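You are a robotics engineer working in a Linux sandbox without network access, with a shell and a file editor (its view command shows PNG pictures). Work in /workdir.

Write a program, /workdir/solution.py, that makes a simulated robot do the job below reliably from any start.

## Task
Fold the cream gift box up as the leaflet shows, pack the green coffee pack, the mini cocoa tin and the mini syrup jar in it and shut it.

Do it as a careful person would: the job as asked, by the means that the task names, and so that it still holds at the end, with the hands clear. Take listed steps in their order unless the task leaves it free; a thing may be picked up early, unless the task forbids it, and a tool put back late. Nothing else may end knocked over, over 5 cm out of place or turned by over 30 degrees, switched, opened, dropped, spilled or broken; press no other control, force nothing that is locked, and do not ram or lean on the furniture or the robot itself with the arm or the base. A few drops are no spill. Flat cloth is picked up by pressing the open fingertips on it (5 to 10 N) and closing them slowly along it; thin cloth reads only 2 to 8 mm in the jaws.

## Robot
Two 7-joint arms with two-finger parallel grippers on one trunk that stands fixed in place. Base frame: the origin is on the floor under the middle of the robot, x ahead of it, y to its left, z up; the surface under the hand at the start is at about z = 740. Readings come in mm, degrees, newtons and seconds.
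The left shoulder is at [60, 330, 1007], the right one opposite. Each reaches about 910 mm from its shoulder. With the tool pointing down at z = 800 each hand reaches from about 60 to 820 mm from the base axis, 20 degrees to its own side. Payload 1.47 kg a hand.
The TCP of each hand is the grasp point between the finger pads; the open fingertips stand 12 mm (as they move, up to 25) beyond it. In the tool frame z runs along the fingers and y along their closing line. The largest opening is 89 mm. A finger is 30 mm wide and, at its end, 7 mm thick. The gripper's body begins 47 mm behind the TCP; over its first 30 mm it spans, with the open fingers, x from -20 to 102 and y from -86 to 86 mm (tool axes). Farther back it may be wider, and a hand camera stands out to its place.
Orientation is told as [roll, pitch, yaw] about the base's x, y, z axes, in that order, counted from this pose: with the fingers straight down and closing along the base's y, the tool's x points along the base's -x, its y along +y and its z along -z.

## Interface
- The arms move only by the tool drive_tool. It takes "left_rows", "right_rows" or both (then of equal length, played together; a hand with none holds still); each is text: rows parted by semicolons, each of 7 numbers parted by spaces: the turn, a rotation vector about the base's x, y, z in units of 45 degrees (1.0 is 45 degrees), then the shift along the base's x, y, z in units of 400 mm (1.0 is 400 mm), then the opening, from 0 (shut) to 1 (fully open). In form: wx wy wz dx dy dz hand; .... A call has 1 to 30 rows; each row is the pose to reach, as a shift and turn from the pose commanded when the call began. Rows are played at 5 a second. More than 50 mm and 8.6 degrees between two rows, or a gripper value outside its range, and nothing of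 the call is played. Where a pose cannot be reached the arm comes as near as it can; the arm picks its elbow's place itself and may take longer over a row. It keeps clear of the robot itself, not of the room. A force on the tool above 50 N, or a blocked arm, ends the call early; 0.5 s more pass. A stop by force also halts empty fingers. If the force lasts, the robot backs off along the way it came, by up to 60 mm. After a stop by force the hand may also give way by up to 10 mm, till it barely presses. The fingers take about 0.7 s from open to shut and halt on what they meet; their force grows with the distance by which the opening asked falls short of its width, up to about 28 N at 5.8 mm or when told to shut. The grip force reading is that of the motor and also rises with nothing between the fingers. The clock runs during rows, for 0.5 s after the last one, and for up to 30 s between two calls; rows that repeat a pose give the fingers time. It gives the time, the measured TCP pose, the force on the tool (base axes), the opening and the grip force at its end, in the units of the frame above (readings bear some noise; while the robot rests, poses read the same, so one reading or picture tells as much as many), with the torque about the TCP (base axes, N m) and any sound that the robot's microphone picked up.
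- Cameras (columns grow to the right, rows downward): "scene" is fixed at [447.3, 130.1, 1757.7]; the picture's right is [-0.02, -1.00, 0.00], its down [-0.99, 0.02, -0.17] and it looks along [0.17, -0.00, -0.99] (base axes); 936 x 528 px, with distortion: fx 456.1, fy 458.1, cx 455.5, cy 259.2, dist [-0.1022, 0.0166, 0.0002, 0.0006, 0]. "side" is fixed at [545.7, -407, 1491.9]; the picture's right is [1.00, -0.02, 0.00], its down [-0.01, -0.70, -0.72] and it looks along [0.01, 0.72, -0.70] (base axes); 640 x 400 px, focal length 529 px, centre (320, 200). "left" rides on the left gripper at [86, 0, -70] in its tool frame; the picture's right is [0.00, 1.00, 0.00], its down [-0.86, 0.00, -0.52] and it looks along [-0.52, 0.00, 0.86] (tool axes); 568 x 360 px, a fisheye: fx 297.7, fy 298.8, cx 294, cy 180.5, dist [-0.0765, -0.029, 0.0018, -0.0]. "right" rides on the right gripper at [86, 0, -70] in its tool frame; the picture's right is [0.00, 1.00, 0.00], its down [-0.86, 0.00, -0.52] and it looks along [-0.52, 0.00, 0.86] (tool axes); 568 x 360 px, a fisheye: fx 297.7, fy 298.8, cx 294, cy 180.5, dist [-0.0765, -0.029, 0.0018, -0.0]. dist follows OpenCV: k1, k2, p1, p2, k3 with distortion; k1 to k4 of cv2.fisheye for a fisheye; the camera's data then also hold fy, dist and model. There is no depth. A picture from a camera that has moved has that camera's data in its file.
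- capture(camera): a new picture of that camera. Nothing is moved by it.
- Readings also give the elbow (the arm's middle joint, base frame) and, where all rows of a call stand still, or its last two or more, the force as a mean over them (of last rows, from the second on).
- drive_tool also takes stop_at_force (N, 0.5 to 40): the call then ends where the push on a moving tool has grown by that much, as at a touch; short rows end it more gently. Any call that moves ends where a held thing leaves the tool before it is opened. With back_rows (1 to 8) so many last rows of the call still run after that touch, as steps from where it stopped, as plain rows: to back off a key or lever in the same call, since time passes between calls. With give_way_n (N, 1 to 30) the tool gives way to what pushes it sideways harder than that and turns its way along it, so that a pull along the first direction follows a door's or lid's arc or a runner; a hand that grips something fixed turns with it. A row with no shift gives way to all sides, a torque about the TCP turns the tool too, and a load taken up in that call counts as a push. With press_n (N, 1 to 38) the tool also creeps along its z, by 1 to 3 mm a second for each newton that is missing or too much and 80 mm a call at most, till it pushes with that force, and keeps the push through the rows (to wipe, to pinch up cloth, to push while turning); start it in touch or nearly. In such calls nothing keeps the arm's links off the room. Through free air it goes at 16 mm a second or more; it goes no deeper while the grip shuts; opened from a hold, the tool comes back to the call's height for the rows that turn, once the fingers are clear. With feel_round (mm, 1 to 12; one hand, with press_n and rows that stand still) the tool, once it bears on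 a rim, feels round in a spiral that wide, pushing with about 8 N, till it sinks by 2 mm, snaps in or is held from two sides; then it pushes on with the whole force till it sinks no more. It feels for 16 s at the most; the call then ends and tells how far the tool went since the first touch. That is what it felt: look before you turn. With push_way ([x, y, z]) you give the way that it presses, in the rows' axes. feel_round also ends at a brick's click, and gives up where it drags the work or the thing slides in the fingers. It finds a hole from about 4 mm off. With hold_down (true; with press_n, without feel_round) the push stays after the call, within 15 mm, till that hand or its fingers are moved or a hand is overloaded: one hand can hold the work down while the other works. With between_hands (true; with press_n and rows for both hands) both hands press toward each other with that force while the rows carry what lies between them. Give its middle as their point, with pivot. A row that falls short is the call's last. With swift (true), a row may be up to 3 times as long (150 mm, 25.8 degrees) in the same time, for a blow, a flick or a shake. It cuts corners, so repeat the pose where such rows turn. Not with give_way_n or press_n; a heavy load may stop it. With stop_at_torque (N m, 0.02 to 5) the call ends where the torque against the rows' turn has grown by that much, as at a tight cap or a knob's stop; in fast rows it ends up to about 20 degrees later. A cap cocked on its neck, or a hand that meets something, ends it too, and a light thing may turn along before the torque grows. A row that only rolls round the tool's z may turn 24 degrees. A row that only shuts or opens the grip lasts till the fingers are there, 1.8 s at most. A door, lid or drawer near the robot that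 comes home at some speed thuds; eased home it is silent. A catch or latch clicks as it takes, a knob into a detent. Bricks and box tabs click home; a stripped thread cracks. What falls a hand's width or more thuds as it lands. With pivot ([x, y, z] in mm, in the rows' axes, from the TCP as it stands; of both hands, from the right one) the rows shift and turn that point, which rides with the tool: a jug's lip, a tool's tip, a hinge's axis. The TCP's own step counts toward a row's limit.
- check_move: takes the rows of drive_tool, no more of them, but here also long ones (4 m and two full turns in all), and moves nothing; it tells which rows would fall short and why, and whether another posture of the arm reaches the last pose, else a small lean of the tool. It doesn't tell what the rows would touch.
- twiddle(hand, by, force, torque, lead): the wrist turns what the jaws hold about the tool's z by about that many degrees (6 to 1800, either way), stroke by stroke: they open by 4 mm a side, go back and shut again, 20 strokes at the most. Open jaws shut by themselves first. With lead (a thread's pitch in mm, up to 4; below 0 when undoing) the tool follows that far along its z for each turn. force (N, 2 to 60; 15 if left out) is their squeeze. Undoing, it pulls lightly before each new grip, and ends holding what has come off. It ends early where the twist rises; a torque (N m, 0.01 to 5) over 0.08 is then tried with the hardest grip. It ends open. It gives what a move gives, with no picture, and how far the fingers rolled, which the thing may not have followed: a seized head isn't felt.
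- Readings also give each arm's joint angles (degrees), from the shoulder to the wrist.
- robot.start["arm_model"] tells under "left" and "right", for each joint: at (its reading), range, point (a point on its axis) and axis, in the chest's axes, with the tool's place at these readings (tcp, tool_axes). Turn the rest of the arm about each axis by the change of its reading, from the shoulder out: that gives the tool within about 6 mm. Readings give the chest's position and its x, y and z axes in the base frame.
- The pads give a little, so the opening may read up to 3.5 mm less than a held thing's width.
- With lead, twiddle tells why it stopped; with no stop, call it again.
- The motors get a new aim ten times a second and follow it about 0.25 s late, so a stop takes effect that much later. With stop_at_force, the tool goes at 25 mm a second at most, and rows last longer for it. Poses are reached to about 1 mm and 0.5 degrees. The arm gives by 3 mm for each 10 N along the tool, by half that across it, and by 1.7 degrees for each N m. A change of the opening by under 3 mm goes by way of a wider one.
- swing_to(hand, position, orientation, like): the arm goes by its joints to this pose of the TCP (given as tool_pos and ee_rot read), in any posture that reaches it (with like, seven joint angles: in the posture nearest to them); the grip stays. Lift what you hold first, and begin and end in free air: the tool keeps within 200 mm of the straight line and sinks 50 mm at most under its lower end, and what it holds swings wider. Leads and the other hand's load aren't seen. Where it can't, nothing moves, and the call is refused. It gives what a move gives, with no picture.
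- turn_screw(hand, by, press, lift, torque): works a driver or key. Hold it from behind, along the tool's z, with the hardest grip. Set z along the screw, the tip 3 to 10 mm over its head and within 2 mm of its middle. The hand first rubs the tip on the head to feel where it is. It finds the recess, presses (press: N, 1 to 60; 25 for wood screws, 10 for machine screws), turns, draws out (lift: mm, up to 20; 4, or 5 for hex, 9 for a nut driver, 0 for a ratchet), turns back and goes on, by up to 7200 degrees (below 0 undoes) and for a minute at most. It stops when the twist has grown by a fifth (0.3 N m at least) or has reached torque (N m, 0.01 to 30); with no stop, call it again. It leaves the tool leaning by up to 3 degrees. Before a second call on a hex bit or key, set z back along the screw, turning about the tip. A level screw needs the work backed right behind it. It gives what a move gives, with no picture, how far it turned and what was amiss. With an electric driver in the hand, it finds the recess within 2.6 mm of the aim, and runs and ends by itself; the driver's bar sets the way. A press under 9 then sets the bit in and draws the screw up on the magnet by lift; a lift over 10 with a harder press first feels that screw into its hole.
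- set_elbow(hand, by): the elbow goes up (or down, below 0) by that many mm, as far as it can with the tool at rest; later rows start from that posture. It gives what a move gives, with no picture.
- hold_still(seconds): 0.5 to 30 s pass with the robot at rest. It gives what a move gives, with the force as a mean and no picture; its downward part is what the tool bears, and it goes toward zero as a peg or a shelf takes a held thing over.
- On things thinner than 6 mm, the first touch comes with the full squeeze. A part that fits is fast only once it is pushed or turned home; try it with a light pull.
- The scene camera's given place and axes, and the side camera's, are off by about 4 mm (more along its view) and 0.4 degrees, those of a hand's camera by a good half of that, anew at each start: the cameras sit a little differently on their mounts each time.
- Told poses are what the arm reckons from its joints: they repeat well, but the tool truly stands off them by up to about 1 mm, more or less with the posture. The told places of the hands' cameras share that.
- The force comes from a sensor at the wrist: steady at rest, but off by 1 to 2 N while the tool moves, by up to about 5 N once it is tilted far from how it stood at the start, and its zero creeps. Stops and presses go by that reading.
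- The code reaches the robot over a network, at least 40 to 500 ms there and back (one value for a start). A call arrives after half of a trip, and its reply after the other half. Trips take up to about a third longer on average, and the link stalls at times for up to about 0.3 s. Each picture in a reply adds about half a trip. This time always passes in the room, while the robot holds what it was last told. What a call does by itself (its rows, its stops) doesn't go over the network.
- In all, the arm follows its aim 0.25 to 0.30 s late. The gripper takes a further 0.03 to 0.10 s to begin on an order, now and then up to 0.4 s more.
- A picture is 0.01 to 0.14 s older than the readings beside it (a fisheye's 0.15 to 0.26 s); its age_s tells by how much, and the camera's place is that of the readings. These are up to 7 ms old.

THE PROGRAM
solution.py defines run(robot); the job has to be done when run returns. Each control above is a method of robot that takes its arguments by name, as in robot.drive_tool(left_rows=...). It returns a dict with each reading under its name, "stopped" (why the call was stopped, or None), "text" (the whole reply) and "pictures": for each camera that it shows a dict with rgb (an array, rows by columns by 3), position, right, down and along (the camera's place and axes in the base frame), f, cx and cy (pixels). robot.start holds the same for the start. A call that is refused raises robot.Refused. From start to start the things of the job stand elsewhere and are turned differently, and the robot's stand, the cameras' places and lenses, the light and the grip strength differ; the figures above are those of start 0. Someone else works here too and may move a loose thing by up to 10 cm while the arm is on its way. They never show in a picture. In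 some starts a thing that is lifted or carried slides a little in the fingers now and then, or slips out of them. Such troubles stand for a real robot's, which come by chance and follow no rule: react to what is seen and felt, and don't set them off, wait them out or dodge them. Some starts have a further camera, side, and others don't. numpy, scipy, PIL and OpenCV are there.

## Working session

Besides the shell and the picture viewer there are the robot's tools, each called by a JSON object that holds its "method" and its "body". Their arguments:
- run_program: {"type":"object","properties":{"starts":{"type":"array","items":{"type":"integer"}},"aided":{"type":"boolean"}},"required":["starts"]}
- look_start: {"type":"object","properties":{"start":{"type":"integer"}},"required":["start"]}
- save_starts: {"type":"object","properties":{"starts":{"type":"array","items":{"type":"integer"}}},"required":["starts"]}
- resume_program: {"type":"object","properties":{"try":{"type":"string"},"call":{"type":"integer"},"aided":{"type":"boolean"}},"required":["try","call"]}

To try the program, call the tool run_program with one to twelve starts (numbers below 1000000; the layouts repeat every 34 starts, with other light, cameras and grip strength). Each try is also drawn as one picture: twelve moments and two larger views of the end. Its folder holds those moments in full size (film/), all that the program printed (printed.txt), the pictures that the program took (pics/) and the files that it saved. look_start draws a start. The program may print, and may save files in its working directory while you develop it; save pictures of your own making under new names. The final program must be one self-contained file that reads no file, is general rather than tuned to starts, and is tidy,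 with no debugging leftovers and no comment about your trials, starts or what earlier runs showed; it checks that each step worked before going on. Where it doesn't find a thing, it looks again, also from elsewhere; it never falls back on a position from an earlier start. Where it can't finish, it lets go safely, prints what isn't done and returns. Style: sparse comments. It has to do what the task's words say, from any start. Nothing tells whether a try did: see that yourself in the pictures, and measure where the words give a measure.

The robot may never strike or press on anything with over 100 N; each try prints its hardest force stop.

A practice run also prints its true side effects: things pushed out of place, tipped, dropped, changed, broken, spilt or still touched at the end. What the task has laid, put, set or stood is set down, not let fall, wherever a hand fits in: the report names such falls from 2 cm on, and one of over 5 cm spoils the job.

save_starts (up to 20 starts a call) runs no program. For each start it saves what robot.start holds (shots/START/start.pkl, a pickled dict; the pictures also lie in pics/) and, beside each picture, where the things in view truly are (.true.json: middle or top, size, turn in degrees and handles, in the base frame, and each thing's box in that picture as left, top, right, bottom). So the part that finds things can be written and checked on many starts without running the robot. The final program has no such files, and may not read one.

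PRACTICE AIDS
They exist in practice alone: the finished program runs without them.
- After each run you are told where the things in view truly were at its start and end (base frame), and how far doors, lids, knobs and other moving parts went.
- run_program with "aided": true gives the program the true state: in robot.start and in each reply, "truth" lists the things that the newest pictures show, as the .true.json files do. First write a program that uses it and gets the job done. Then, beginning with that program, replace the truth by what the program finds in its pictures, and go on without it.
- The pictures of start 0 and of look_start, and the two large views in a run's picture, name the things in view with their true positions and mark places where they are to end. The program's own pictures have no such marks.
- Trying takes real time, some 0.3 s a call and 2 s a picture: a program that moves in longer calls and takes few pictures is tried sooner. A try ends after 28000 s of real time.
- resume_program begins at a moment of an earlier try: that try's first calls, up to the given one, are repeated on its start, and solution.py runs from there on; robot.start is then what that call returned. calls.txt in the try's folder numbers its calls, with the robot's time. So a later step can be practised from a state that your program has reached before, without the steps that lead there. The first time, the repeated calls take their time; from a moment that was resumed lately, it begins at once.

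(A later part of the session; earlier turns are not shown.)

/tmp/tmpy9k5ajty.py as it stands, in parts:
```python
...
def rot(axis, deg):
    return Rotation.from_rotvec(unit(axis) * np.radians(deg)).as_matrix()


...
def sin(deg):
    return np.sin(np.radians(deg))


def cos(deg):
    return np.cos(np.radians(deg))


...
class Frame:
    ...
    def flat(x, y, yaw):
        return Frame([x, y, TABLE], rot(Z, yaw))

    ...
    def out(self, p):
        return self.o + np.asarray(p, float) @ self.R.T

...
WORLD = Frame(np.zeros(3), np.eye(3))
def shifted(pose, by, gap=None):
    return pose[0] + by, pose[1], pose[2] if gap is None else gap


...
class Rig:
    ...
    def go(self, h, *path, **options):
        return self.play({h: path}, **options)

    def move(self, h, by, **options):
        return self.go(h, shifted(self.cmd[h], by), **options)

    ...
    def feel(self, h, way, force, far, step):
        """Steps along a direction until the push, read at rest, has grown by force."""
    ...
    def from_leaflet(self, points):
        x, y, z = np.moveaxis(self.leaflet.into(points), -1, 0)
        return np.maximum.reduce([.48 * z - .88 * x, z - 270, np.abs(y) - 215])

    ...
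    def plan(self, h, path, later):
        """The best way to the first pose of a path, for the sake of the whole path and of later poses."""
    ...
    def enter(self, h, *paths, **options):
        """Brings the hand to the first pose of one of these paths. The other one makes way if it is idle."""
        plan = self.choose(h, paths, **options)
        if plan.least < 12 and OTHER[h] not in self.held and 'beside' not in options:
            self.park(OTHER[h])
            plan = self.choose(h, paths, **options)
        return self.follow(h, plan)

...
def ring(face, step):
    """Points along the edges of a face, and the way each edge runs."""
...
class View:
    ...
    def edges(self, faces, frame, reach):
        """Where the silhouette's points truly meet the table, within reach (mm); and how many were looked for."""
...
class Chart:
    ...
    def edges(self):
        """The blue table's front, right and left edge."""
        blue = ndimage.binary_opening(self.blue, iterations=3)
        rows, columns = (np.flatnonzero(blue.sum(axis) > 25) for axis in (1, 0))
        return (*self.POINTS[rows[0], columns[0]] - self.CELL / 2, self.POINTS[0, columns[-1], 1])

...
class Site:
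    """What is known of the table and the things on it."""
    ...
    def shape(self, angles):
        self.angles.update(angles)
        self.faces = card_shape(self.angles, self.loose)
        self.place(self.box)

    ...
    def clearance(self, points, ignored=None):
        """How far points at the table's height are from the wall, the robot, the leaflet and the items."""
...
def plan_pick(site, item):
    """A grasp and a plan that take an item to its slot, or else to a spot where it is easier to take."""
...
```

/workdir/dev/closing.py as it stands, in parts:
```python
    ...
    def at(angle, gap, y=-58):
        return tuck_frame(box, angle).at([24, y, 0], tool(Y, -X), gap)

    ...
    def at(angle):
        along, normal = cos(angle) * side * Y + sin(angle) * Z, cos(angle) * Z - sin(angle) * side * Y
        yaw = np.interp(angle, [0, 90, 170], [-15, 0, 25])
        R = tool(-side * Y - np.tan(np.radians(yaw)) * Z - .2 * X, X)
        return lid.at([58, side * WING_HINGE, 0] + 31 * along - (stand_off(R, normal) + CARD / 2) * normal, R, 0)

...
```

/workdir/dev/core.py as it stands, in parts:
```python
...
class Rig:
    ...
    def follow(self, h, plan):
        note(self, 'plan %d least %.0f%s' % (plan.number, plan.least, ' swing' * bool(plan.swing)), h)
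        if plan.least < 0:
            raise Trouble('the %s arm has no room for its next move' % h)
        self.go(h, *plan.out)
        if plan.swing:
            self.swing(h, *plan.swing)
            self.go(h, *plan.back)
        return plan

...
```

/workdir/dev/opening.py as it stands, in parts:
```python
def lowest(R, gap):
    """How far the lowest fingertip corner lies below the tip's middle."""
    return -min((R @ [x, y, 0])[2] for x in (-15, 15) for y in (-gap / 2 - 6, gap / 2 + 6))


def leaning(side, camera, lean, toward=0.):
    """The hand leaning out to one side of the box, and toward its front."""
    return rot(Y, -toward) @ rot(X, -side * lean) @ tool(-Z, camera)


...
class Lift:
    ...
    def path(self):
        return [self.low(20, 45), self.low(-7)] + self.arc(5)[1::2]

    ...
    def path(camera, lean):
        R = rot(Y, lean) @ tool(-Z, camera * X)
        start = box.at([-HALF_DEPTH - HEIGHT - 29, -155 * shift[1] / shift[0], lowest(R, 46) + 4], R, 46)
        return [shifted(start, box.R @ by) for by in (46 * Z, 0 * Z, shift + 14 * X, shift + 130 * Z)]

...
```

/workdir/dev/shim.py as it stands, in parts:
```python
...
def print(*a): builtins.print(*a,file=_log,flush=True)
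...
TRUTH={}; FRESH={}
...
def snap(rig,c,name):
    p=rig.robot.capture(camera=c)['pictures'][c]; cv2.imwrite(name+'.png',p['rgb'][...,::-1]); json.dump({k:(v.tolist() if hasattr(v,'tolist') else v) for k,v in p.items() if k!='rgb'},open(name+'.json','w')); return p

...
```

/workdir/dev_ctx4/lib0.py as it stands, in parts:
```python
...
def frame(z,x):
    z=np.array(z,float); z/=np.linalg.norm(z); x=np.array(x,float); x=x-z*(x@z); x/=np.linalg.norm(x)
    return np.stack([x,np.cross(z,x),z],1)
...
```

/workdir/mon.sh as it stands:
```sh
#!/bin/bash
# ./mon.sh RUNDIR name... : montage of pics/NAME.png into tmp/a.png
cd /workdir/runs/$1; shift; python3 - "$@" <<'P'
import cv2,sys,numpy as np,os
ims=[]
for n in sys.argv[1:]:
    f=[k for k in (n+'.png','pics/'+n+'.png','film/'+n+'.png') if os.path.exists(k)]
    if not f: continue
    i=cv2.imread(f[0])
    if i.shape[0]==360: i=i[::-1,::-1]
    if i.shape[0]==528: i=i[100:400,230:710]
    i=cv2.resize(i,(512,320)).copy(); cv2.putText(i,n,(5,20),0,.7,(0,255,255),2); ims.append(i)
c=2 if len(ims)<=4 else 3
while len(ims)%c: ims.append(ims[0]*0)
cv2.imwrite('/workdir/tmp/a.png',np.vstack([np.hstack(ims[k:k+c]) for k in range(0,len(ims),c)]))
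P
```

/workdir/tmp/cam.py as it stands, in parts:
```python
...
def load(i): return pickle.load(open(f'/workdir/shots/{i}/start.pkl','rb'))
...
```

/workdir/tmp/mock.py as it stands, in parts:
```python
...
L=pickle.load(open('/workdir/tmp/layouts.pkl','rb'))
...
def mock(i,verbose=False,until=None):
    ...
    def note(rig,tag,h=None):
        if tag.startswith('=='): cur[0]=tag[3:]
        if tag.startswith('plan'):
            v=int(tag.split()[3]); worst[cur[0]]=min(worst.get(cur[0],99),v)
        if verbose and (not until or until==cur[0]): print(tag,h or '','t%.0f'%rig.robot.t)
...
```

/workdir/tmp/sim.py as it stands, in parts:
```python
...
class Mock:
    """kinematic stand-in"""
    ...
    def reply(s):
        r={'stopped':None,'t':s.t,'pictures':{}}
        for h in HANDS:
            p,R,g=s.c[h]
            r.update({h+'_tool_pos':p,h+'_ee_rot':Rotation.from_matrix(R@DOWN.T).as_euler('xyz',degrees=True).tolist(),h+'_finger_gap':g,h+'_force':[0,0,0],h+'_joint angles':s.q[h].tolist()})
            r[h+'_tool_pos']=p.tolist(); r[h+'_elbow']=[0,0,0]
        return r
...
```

View /workdir/runs/065_start123/film.png

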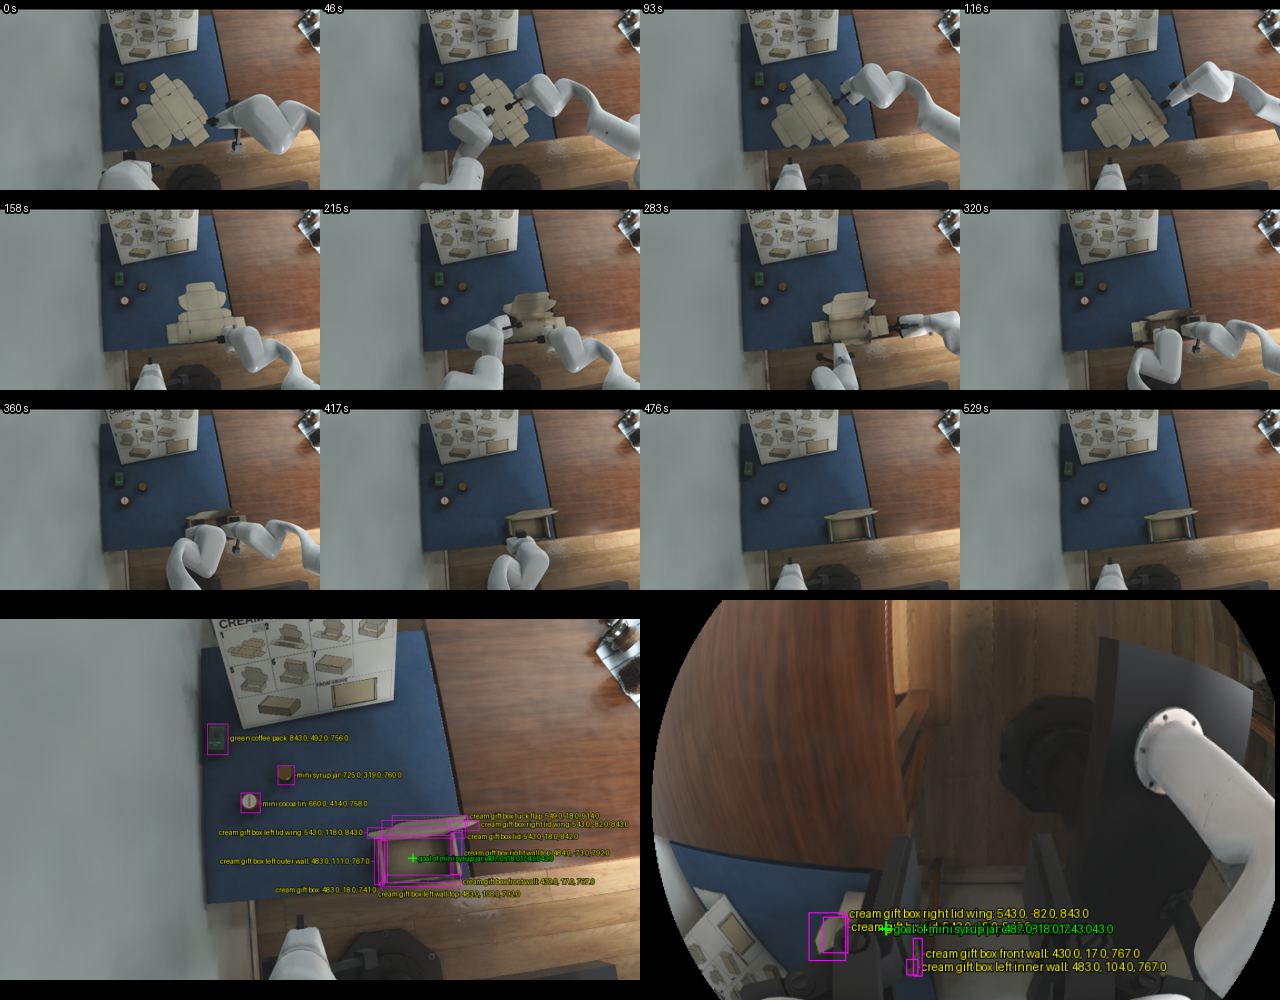

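```bash
cd /workdir && cat tmp/mock.py; sed -n 1,80p tmp/sim.py; nproc; python3 - <<'E'
import pickle,glob
d=pickle.load(open(sorted(glob.glob('runs/065_start123/state_2*.pkl'))[-1],'rb')); print(d['edges'],d['wall'],d['leaflet'],d['items'])
E
for r in runs/06[45]_*; do echo $r; grep -h "^spot\|^Trouble" $r/log.txt | awk '{print}' | sed -E 's/ c[0-9]+ .*//' | grep -A2 -B1 "^Trouble.*pack" | cut -c1-110; done
```

```text
import sys,pickle,time,io,traceback; sys.path.insert(0,'/workdir/tmp')
from sim import *
import importlib.util,shutil,tempfile
_f=tempfile.mktemp('.py'); open(_f,'w').write(''.join(open('/workdir/dev/%s.py'%k).read() for k in 'core eyes site opening folding packing closing main'.split()))
_s=importlib.util.spec_from_file_location('S',_f); S=importlib.util.module_from_spec(_s); _s.loader.exec_module(S); np.set_printoptions(precision=1,suppress=True,linewidth=200)
L=pickle.load(open('/workdir/tmp/layouts.pkl','rb'))
L[23]['leaflet']=(815,196,5); L[25]['leaflet']=(820,130,0)
THR=int(os.environ.get('THR',5))
def mock(i,verbose=False,until=None):
    l=L[i]; start=pickle.load(open(f'/workdir/shots/{i}/start.pkl','rb')); out=[]; cur=['']; worst={}
    def note(rig,tag,h=None):
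        if tag.startswith('=='): cur[0]=tag[3:]
        if tag.startswith('plan'):
            v=int(tag.split()[3]); worst[cur[0]]=min(worst.get(cur[0],99),v)
        if verbose and (not until or until==cur[0]): print(tag,h or '','t%.0f'%rig.robot.t)
    S.note=note; S.print=lambda *a: out.append(' '.join(map(str,a))) if not verbose else print(*a)
    def survey(s):
        s.edges=l['edges']; s.rig.wall=l['edges'][2]; s.rig.park('right'); s.rig.leaflet=Frame.flat(*l['leaflet']); s.box=Frame.flat(*l['box'])
        sides=[-X,-Y,X,Y]
        for _ in range(2):
            v,k=s.look_from(s.box.out([50,0,0]),sides); sides=[sides[k-2],sides[k-1],sides[k-3]] if len(sides)==4 else sides
        s.shape({})
        for it,p in zip(s.items,l['items']): it.frame=Frame.flat(p[0],p[1],p[2]+90)
    T=S.Site
    T.survey=survey; T.look=lambda s,c:None; T.locate=lambda s,free=():0.; T.spot_items=lambda s,v:None; T.spot=lambda s,i,v:True; T.gauge=lambda s,n,a:(s.shape({n:a}),a)[1]
    def feel(s,h,way,force,far,step): s.move(h,way*(22 if far==32 else 3)); return force
    def take(s,h,what,a,b): s.grip(h,0); s.held[h]=what,-1
    S.Rig.feel=feel; S.Rig.take=take; S.Rig.press=lambda *a:None; S.Rig.bear=lambda s,*a:setattr(s,'clicks',s.clicks+1); S.met=lambda *a:(1,1)
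    def lrun(s,rig,h,push): rig.go(h,s.low(20,8),s.low(-7),s.low(5),*s.swap(5),*s.arc(5)); return True
    S.Lift.run=lrun
    if not hasattr(S,'_sd'): S._sd=S.set_down
    def sd(site,put,width):
        h=site.rig.held['left'][0]; S._sd(site,put,width); it=[k for k in site.items if k.name==h][0]
        if np.linalg.norm((put[0]-site.box.o)[:2])>130:
            p=put[0]+put[1]@tip(put[2]); a=np.degrees(np.arctan2(-put[1][1,0],-put[1][0,0])); it.frame=Frame.flat(p[0],p[1],a+(90 if width>60 else 0)); out.append('relay '+h)
    S.set_down=sd
    if not hasattr(S,'_ch'): S._ch=S.Rig.choose
    def choose(s,h,paths,*a,**k):
        p=S._ch(s,h,paths,*a,**k)
        if verbose and p.least<THR and (not until or until==cur[0]): print('LOW',h,p.least,p.number,len(paths)); explain(s,h,p.path+list(k.get('later',[])))
        return p
    S.Rig.choose=choose
    m=Mock(start); site=S.Site(S.Rig(m)); t0=time.time()
    for name,step in S.steps_for(site):
        note(site.rig,'== '+name)
        try: step()
        except S.Trouble as e:
            out.append('FAIL %s: %s'%(name,e))
            if 'seat' in name and 'did not' in str(e): out.pop(); continue
            break
        if name==until: break
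    return site,'%2d home %s t%.0f cpu%.0f low %s %s'%(i,site.box.o[:2].round(),m.t,time.time()-t0,{k:v for k,v in worst.items() if v<12},out)
if __name__=='__main__':
    if sys.argv[1]=='v': print(mock(int(sys.argv[2]),True,*sys.argv[3:])[1])
    else:
        import multiprocessing as mp
        def f(i): return mock(i)[1]
        with mp.Pool(2) as p:
            for r in p.imap(f,range(34) if sys.argv[1]=='all' else map(int,sys.argv[1:])): print(r,flush=True)
import sys,os,json; sys.path.insert(0,'/workdir'); os.chdir('/workdir/tmp')
from solution import *
import builtins; print=builtins.print
def fromlog(run,i=-1):
    r=json.loads(open(f'/workdir/runs/{run}/joints.txt').read().split('\n')[:-1][i])
    s={'chest position':[0,0,1007.],'arm_model':MODEL}
    for j,h in enumerate(HANDS):
        for k,n in enumerate(('_joint angles','_tool_pos','_ee_rot','_elbow','_force','_finger_gap')): s[h+n]=r[1+6*j+k]
    class R: start=s
    return Rig(R)
def survey(rig,h,path,verbose=True):
    rig.mind(OTHER[h],[]); arm=rig.arm[h]; res=[]
    for q0 in arm.postures(*path[0][:2]):
        c,q=rig.rehearse(h,q0,path[:1]+path); res.append(c)
        if verbose: print(round(c),q0.round(),q.round())
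    return max(res,default=-999)
def handpts(gap):
    """points on the hand's hull (tool frame)"""
    t=tip(gap)[2]; P=[]
    for s in(-1,1):
        for d,xw,th in((0,15,6),(10,15,6),(10,8,13),(25,15,6),(40,8,13),(40,15,6),(55,12,20)):
            for x in(-xw,0,xw): P+= [[x,s*(gap/2+th),t-d],[x,s*gap/2,t-d]]
        for d in(58,72): P+=[[x,s*(52+gap*.3),23.7-d] for x in(-12,12)]
    for d in(70,85,100,120,150):
        P+=[[x,y,23.7-d] for x in(-20,0,37) for y in(-52,-26,0,26,52)]
    P+=[[x,y,23.7-d] for x in(-58,-33) for y in(-25,25) for d in(108,146)]
    P+=[[86+x,y,-70+z] for x in(-18,18) for y in(-18,18) for z in(-18,18)]
    return np.array(P,float)
def dist(pose,solids):
    P=pose[0]+handpts(pose[2])@pose[1].T; out=[]
    for f,lo,hi in solids:
        p=f.into(P); d=np.linalg.norm(p-np.clip(p,lo,hi),axis=1); out.append(d.min())
    return np.round(out,1),round(P[:,2].min()-TABLE,1)
def why(rig,h,q,transit=False):
    arm=rig.arm[h]; c,r,n=arm.spheres(q),arm.RADII,arm.LINKS
    apart=np.linalg.norm(c[:,None]-rig.others[0][None],axis=2)-r[:,None]-r[None]-20; apart[n:,n:]+=35 if transit else 60
    return dict(lim=round((3*np.minimum(q-arm.low,arm.high-q)).min()),wall=round((rig.wall-c[:,1]-r).min()),table=round((c[:n,2]-r[:n]-TABLE).min()),apart=(round(apart.min()),tuple(map(int,np.unravel_index(apart.argmin(),apart.shape)))),sing=round(3*np.hypot(q[[1,5]],(np.abs(q[[2,4]])-90)/2).min()-30))
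class Refused(Exception): pass
class Mock:
    """kinematic stand-in"""
    Refused=Refused
    def __init__(s,start):
        s.start=dict(start); rig=Rig(s); s.arm=rig.arm; s.q={h:rig.joints(h) for h in HANDS}; s.c=dict(rig.cmd); s.t=0; s.trace=[]; s.hook=None
    def reply(s):
        r={'stopped':None,'t':s.t,'pictures':{}}
        for h in HANDS:
            p,R,g=s.c[h]
            r.update({h+'_tool_pos':p,h+'_ee_rot':Rotation.from_matrix(R@DOWN.T).as_euler('xyz',degrees=True).tolist(),h+'_finger_gap':g,h+'_force':[0,0,0],h+'_joint angles':s.q[h].tolist()})
            r[h+'_tool_pos']=p.tolist(); r[h+'_elbow']=[0,0,0]
        return r
    def drive_tool(s,**kw):
        rows={h:np.array([r.split() for r in kw[h+'_rows'].split(';')],float) for h in HANDS if h+'_rows' in kw}; c0=dict(s.c)
        for i in range(len(next(iter(rows.values())))):
            for h,r in rows.items():
                r=r[i]; s.c[h]=(c0[h][0]+400*r[3:6],Rotation.from_rotvec(np.radians(45*r[:3])).as_matrix()@c0[h][1],r[6]*SPAN)
                s.q[h],miss,_=s.arm[h].ik(s.q[h],*s.c[h][:2])
                if s.hook: s.hook(h,s.q,s.c,miss)
            s.t+=.2
        s.t+=.7; return s.reply()
    def swing_to(s,hand,position,orientation,like):
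        s.c[hand]=(np.array(position),Rotation.from_euler('xyz',orientation,degrees=True).as_matrix()@DOWN,s.c[hand][2]); s.q[hand]=np.array(like); s.t+=5; return s.reply()
    def hold_still(s,seconds): return s.reply()
def mocked(run,i=-1):
    import solution
    solution.snap=lambda *a:None; solution.st=lambda *a:None; solution.print=print
    return Rig(Mock(fromlog(run,i).reply))
def why2(rig,h,q,transit=False):
    arm=rig.arm[h]; c,r,n=arm.spheres(q),arm.RADII,arm.LINKS
    apart=np.linalg.norm(c[:,None]-rig.others[:,None],axis=3)-r[:,None]-r-20; apart[:,n:,n:]+=35 if transit else 60
    lim=3*np.minimum(q-arm.low,arm.high-q)
    d={'lim%d'%(lim.argmin()+1):lim.min(),'wall%d'%(c[:,1]+r).argmax():(rig.wall-c[:,1]-r).min(),'table':(c[:n,2]-r[:n]-TABLE).min(),'apart%s'%(tuple(map(int,np.unravel_index(apart.argmin(),apart.shape)[1:])),):apart.min(),'sing':3*np.hypot(q[[1,5]],(np.abs(q[[2,4]])-90)/2).min()-30}
    d['mast']=(np.linalg.norm(c[:,:2]-MAST,axis=1)-r-35).min()
    if rig.leaflet: d['leaflet']=(rig.from_leaflet(c)-r).min()
    if transit:
        d['low']=(c[:,2]-r-TABLE-25).min()
        for k,(f,lo,hi) in enumerate(rig.solids): p=f.into(c); d['solid%d'%k]=(np.linalg.norm(p-np.clip(p,lo,hi),axis=1)-r+10).min()
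    k=min(d,key=d.get); return d[k],k
def along(rig,h,q,path,transit=False):
    w=(1e9,'',0); P=dense(path,45,15)
    for j,p in enumerate(P):
2
(np.float64(424.5), np.float64(-118.5), np.float64(534.0)) 534.0 ([888.1911721952827, 208.11951398563733, 740.0], [[0.9920337296897594, -0.12597253334685826, 0.0], [0.12597253334685826, 0.9920337296897594, 0.0], [0.0, 0.0, 1.0]]) [(([842.0196620332908, 492.40705986009135, 740.0], [[0.9923119792383058, 0.12376160899146377, 0.0], [-0.12376160899146377, 0.9923119792383058, 0.0], [0.0, 0.0, 0.9999999999999999]]), False), (([660.6033050254579, 412.6439108469843, 740.0], [[0.9892903996714996, -0.1459606286565128, 0.0], [0.1459606286565128, 0.9892903996714996, 0.0], [0.0, 0.0, 0.9999999999999999]]), False), (([726.2558656798484, 318.8311469448351, 740.0], [[0.9428653048377719, -0.3331741540593682, 0.0], [0.3331741540593682, 0.9428653048377719, 0.0], [0.0, 0.0, 1.0]]), False)]
runs/064_start12
runs/064_start13
runs/064_start22
runs/064_start6
spot cocoa tin [433.7 494. ] -0 0.71
Trouble in the step "pack the cocoa tin": the cocoa tin is not in the fingers: they read 0.0 mm
spot cocoa tin [344.9 462.5] 4 1.00
spot cocoa tin [345.8 462.5] 10 0.90
runs/065_start102
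spot cocoa tin [722.3 264.1] -2 1.00
Trouble in the step "pack the cocoa tin": the cocoa tin slipped out of the fingers
spot cocoa tin [627.4 248.2] 14 1.00
spot cocoa tin [626.8 249.9] -2 1.00
runs/065_start107
runs/065_start109
runs/065_start113
spot syrup jar [475.5 387.4] -23 0.48
Trouble in the step "pack the syrup jar": the syrup jar is not in the fingers: they read 0.0 mm
spot syrup jar [547.4 363. ] 13 0.82
spot syrup jar [545.9 363.9] -24 0.48
runs/065_start122
runs/065_start123
spot coffee pack [777.7 439.1] -5 0.47
Trouble in the step "pack the coffee pack": the coffee pack is not in the fingers: they read 0.0 mm
spot coffee pack [840.1 491.2] 174 0.18
spot coffee pack [842.4 493. ] 173 0.20
spot coffee pack [842.  492.6] -7 0.59
Trouble in the step "pack the coffee pack": the left arm has no room for its next move
spot coffee pack [841.6 491. ] 175 0.18
spot coffee pack [843.1 492.6] 173 0.27
spot coffee pack [842.  492.4] -7 0.55
Trouble in the step "pack the coffee pack": the left arm has no room for its next move
spot coffee pack [842.  492.2] 173 0.12
spot coffee pack [841.8 492.2] 174 0.21
spot coffee pack [840.8 491.9] -6 0.54
Trouble in the step "pack the coffee pack": the left arm has no room for its next move
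runs/065_start133
spot cocoa tin [480.6 501.4] 1 0.67
Trouble in the step "pack the cocoa tin": the cocoa tin is not in the fingers: they read 0.0 mm
spot cocoa tin [402.5 499.3] 1 0.84
spot cocoa tin [402.3 500. ] -1 0.75
runs/065_start134
```

```bash
cd /workdir && cat > tmp/mkpre.py <<'E'
import sys; sys.path.insert(0,'/workdir/tmp')
from mock import *
import multiprocessing as mp
def f(i):
    site,r=mock(i,until='lock the right wall'); rig=site.rig
    return i,dict(box=(site.box.o,site.box.R),angles=site.angles,loose=site.loose,q=rig.robot.q,c=rig.robot.c)
with mp.Pool(2) as p: pickle.dump(dict(p.map(f,range(34))),open('/workdir/tmp/prepack.pkl','wb'))
E
cat > tmp/moved.py <<'E'
import sys; sys.path.insert(0,'/workdir/tmp')
from mock import *
import mock as M
PRE=pickle.load(open('/workdir/tmp/prepack.pkl','rb'))
def site_at(i):
    l=L[i]; d=PRE[i]; m=Mock(pickle.load(open(f'/workdir/shots/{i}/start.pkl','rb'))); m.q=dict(d['q']); m.c=dict(d['c']); m.start.update(m.reply())
    s=S.Site(S.Rig(m)); s.edges=l['edges']; s.rig.wall=l['edges'][2]; s.rig.leaflet=S.Frame.flat(*l['leaflet']); s.box=S.Frame(*d['box']); s.loose=d['loose']; s.shape(dict(d['angles']))
    for it,p in zip(s.items,l['items']): it.frame=S.Frame.flat(p[0],p[1],p[2]+90)
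    return s
def cases(i,n):
    rng=np.random.default_rng(i); out=[]
    for k in range(3):
        s=site_at(i); it=s.items[k]; got=0
        for j in s.items[:k]: j.packed=True
        while got<n:
            a=rng.uniform(0,360); p=it.frame.o+rng.uniform(70,100)*np.array([cos(a),sin(a),0]); f=S.Frame.flat(p[0],p[1],it.frame.yaw+rng.uniform(-10,10))
            P=f.out(np.concatenate([S.ring(it.faces[0][0],8)[0]]))
            if s.clearance(P,it).min()>8 and P[:,0].min()>s.edges[0]+5: out.append((i,k,p[0],p[1],f.yaw)); got+=1
    return out
def setup(c):
    i,k,x,y,a=c; s=site_at(i); it=s.items[k]; it.frame=S.Frame.flat(x,y,a)
    for j in s.items[:k]: j.packed=True
    return s,it
def test(c):
    s,it=setup(c); S.note=lambda *a:None; t0=time.time()
    try: plan,way,spot=S.plan_pick(s,it); r=(plan.least,way,spot is None)
    except S.Trouble as e: r=(-999,None,None)
    return c,r,s.rig.wall-c[3],s.rig.from_leaflet(it.frame.o),time.time()-t0
if __name__=='__main__':
    import multiprocessing as mp
    C=[c for i in range(34) for c in cases(i,int(sys.argv[1]))] if sys.argv[1]!='bad' else pickle.load(open('/workdir/tmp/bad.pkl','rb'))
    with mp.Pool(2) as p: R=p.map(test,C,1)
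    bad=[r for r in R if r[1][0]<4]
    print(len(R),'cases; <4:',len(bad),'<0:',sum(r[1][0]<0 for r in R),'relay',sum(r[1][2] is False for r in R),'cpu max %.0f'%max(r[4] for r in R))
    for c,r,w,l,t in (R if sys.argv[1]=='bad' else bad): print(c[:2],np.round(c[2:]),'least %.0f'%r[0],r[1] and np.round(r[1]),'wall %.0f leaf %.0f reach %.0f cpu %.0f'%(w,l,np.hypot(c[2]-60,c[3]-330),t))
    if sys.argv[1]!='bad': pickle.dump([r[0] for r in bad],open('/workdir/tmp/bad.pkl','wb'))
E
export OMP_NUM_THREADS=1; time python3 tmp/mkpre.py; time python3 tmp/moved.py 4
```

```text
408 cases; <4: 9 <0: 7 relay 30 cpu max 4
(1, 0) [834. 406. -85.] least -2 [ 5. 16. 75.] wall 127 leaf 56 reach 778 cpu 3
(1, 0) [850. 447. -82.] least -4 [ 8. 28. 75.] wall 85 leaf 50 reach 799 cpu 3
(12, 0) [798. 409.  83.] least -56 [-7. 28. 75.] wall 123 leaf 42 reach 742 cpu 3
(20, 0) [805. 563.  93.] least -31 [ 3. 28. 75.] wall 76 leaf 61 reach 781 cpu 3
(21, 0) [855. 485.  96.] least -500 [96. 16. 42.] wall 52 leaf 63 reach 810 cpu 2
(23, 0) [768. 434.  72.] least -999 None wall 53 leaf 26 reach 715 cpu 0
(29, 0) [779. 537.   1.] least -12 [ 1. 26. 42.] wall 51 leaf 120 reach 748 cpu 4
(29, 0) [795. 528.  10.] least 2 [10. 26. 42.] wall 60 leaf 105 reach 761 cpu 4
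(31, 1) [ 392.  491. -138.] least 1 [90. 16. 44.] wall 44 leaf 277 reach 369 cpu 3
real	2m15.850s
user	4m2.049s
sys	0m0.326s

real	1m21.391s
user	2m35.420s
sys	0m0.355s
```

```bash
cd /workdir && cat rs.sh mk.sh; ls runs/065_start123/*.pkl; grep -n "" dev/packing.py | sed -n 1,120p | grep -n "note" 
```

```text
#!/bin/bash
# ./rs.sh RUNDIR CALL ['last step' | -]   ('-': body of test(site,rig) from stdin)
cd /workdir; ./mk.sh base
echo "STATE='$(base64 -w0 runs/$1/state_$2.pkl)'" >> solution.py
if [ "$3" = - ]; then cat > tmp/run.txt; cat tmp/run.txt >> solution.py; cat >> solution.py <<'Q'
def run(robot):
    site,_=load_state(robot,STATE); test(site,site.rig)
Q
else [ -n "$3" ] && echo "LAST='$3'" >> solution.py
cat >> solution.py <<'Q'
def run(robot):
    global FIRST
    site,FIRST=load_state(robot,STATE)
    try: work(site)
    except Done: pass
Q
fi; python3 -m py_compile solution.py
#!/bin/bash
# dev build: ./mk.sh ['last step'] ; ./rs.sh for resumes
cd /workdir; cat dev/core.py dev/eyes.py dev/site.py dev/opening.py dev/folding.py dev/packing.py dev/closing.py dev/main.py dev/shim.py > solution.py
[ "$1" = base ] && exit
[ -n "$1" ] && echo "LAST='$1'" >> solution.py
cat >> solution.py <<'Q'
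def run(robot):
    try: work(Site(Rig(Spy(robot))))
    except Done: pass
Q
python3 -m py_compile solution.py
runs/065_start123/state_0.pkl
runs/065_start123/state_10.pkl
runs/065_start123/state_116.pkl
runs/065_start123/state_133.pkl
runs/065_start123/state_157.pkl
runs/065_start123/state_207.pkl
runs/065_start123/state_242.pkl
runs/065_start123/state_259.pkl
runs/065_start123/state_270.pkl
runs/065_start123/state_283.pkl
runs/065_start123/state_57.pkl
70:70:    note(rig, 'down at %.1f' % (rig.cmd['left'][0] - put[0])[2], 'left')
```

```bash
cd /workdir && ./rs.sh 065_start123 270 - <<'E'
def test(site,rig):
    item=site.items[0]
    for force in (4,):
        start=item.frame.o; end=start+[-60,-50,0]
        paths=[]
        for lean,heading,cam in itertools.product((25,40,55),(10,35),(-Y,X)):
            R=rot(Z,heading)@leaning(1,cam,0,lean)
            top=WORLD.at(start+Z*(item.size[2]+lowest(R,0)+5)+.15*(end-start),R,0)
            paths.append([shifted(top,70*Z),top,shifted(top,end-start),shifted(top,end-start+70*Z)])
        plan=rig.enter('left',*paths,enough=12); print(plan.number,plan.least)
        rig.go('left',plan.path[1],step=12,touch=8); snap(rig,'left','a'); note(rig,'above','left')
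        rest=rig.force('left')
        print(rig.feel('left',-Z,force,12,1)); note(rig,'pressed','left')
        for k in range(4):
            rig.move('left',(end-start)/4,step=6); snap(rig,'scene','s%d'%k); print(rig.force('left')-rest,TRUTH['green coffee pack'])
        rig.move('left',70*Z); snap(rig,'left','b'); print(TRUTH['green coffee pack'])
E
```

```text
(no output)
```

{"method": "resume_program", "body": {"try": "065_start123", "call": 270, "aided": true}}

```text
start 123: the program ran to its end; ended at 502 s after 23 calls; force stops 0; side effects: none; picture: runs/066_start123/film.png
truly, at the start (base frame, mm): cream gift box middle [601.0, 145.0, 741.0], turned 28.0 degrees; green coffee pack middle [780.0, 438.0, 756.0], turned -94.0 degrees; cream gift box inside top [599.0, 148.0, 743.0], turned 28.0 degrees; mini cocoa tin middle [660.0, 414.0, 758.0], turned 177.0 degrees; mini syrup jar middle [725.0, 319.0, 760.0], turned 59.0 degrees; cream gift box left front ear middle [539.0, 25.0, 741.0], turned to -0.0 degrees (shut 90.0, open 0.0); cream gift box left wall top middle [471.0, 75.0, 741.0], turned to -0.0 degrees (shut 90.0, open 0.0); cream gift box left inner wall middle [447.0, 61.0, 741.0], turned to 0.0 degrees (shut 90.0, open 0.0); cream gift box left outer wall middle [497.0, 88.0, 741.0], turned to -0.0 degrees (shut 90.0, open 0.0); cream gift box left back ear middle [467.0, 158.0, 741.0], turned to 0.0 degrees (shut 90.0, open 0.0); cream gift box front wall middle [638.0, 77.0, 741.0], turned to 0.0 degrees (shut 90.0, open 0.0); cream gift box back wall middle [565.0, 213.0, 741.0], turned to -0.0 degrees (shut 90.0, open 0.0); cream gift box left lid wing middle [440.0, 232.0, 741.0], turned to 0.0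 degrees (shut 90.0, open 0.0); cream gift box right front ear middle [736.0, 132.0, 741.0], turned to -0.0 degrees (shut 90.0, open 0.0); cream gift box lid middle [529.0, 279.0, 741.0], turned to -0.0 degrees (shut 90.0, open 0.0); cream gift box tuck flap middle [495.0, 342.0, 741.0], turned to -0.0 degrees (shut 90.0, open 0.0)
truly, at the end (base frame, mm): cream gift box middle [484.0, 18.0, 741.0], turned -90.0 degrees; green coffee pack middle [784.0, 444.0, 756.0], turned -96.0 degrees; cream gift box inside top [488.0, 18.0, 743.0], turned -90.0 degrees; mini cocoa tin middle [660.0, 414.0, 758.0], turned 177.0 degrees; mini syrup jar middle [725.0, 319.0, 760.0], turned 59.0 degrees; gift box leaflet middle [987.0, 227.0, 873.0], turned -83.0 degrees; cream gift box left lid wing middle [543.0, 118.0, 843.0], turned to 0.7 degrees (shut 90.0, open 0.0); cream gift box right lid wing middle [544.0, -82.0, 843.0], turned to 0.1 degrees (shut 90.0, open 0.0); cream gift box right wall top middle [484.0, -73.0, 792.0], turned to 92.6 degrees (shut 90.0, open 0.0); cream gift box left back ear middle [514.0, 108.0, 767.0], turned to 89.4 degrees (shut 90.0, open 0.0); cream gift box right front ear middle [452.0, -73.0, 768.0], turned to 89.4 degrees (shut 90.0, open 0.0); cream gift box right outer wall middle [484.0, -76.0, 767.0], turned to 89.4 degrees (shut 90.0, open 0.0); cream gift box right inner wall middle [484.0, -69.0, 767.0], turned to 86.5 degrees (shut 90.0, open 0.0); cream gift box left wall top middle [483.0, 108.0, 792.0], turned to 92.7 degrees (shut 90.0, open 0.0); cream gift box left outer wall middle [483.0, 111.0, 767.0], turned to 89.4 degrees (shut 90.0, open 0.0); cream gift box left inner wall middle [483.0, 104.0, 767.0], turned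 to 86.5 degrees (shut 90.0, open 0.0)
truly, parts that move: cream gift box left front ear turns from 90 (shut) to 0 (open) degrees: -0 at the start, -0 to 150.5 on the way, 89.4 at the end; cream gift box left wall top turns from 90 (shut) to 0 (open) degrees: -0 at the start, -0 to 97.2 on the way, 92.7 at the end; cream gift box left inner wall turns from 90 (shut) to 0 (open) degrees: 0 at the start, 0 to 108.9 on the way, 86.5 at the end; cream gift box left outer wall turns from 90 (shut) to 0 (open) degrees: -0 at the start, -0 to 90.5 on the way, 89.4 at the end; cream gift box left back ear turns from 90 (shut) to 0 (open) degrees: 0 at the start, -5.5 to 152.1 on the way, 89.4 at the end; cream gift box front wall turns from 90 (shut) to 0 (open) degrees: 0 at the start, 0 to 91.8 on the way, 84.6 at the end; cream gift box back wall turns from 90 (shut) to 0 (open) degrees: -0 at the start, -0.1 to 140.1 on the way, 85.3 at the end; cream gift box left lid wing turns from 90 (shut) to 0 (open) degrees: 0 at the start, 0 to 0.9 on the way, 0.7 at the end
```

```bash
cd /workdir && cut -c1-260 runs/066_start123/log.txt; ./mon.sh 066_start123 a s0 s3 b
```

```text
plan 2 least 21 swing L c270 t474 F[-0.1  0.3 -0.5] gap39.8/0.0 F=85 B~85 Lfe=89 Lbe=89 Lo=89 Lt=93 Li=86 Rfe~89 Rbe~89 Ro~89 Rt=93 Ri~86 box[484, 18, 741] 0 t0
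   swing left [ 20. -22. -20. 139. -31.  45. -36.] [ 19. -22. -19. 139. -31.  45. -36.] 478.0
2 20.569991912440287
above L c275 t485 F[ 0.   0.1 -0.4] gap0.0/22.4 F~85 B~85 Lfe~89 Lbe~89 Lo~89 Lt~93 Li~86 Rfe=89 Rbe=89 Ro=89 Rt=93 Ri=86 box[484, 18, 741] 0 t0
4.2
pressed L c283 t493 F[-1.6 -0.2  3.8] gap0.0/23.0 F~85 B~85 Lfe~89 Lbe~89 Lo~89 Lt~93 Li~86 Rfe=89 Rbe=89 Ro=89 Rt=93 Ri=86 box[484, 18, 741] 0 t0
[1.8 0.5 3.9] {'name': 'green coffee pack', 'centre': [829.0, 481.0, 756.0], 'size': [42.0, 75.0, 32.0], 'yaw': -96.0, 'tilt': 0, 'foot_top_z': [740.0, 772.0]}
[1.5 0.9 4.2] {'name': 'green coffee pack', 'centre': [814.0, 469.0, 756.0], 'size': [42.0, 75.0, 32.0], 'yaw': -96.0, 'tilt': 0, 'foot_top_z': [740.0, 772.0]}
[1.5 0.9 3.9] {'name': 'green coffee pack', 'centre': [800.0, 457.0, 756.0], 'size': [42.0, 75.0, 32.0], 'yaw': -96.0, 'tilt': 0, 'foot_top_z': [740.0, 772.0]}
[1.  1.  4.1] {'name': 'green coffee pack', 'centre': [785.0, 445.0, 756.0], 'size': [42.0, 75.0, 32.0], 'yaw': -96.0, 'tilt': 0, 'foot_top_z': [740.0, 772.0]}
{'name': 'green coffee pack', 'centre': [784.0, 444.0, 756.0], 'size': [42.0, 75.0, 32.0], 'yaw': -96.0, 'tilt': 0, 'foot_top_z': [740.0, 772.0]}
```

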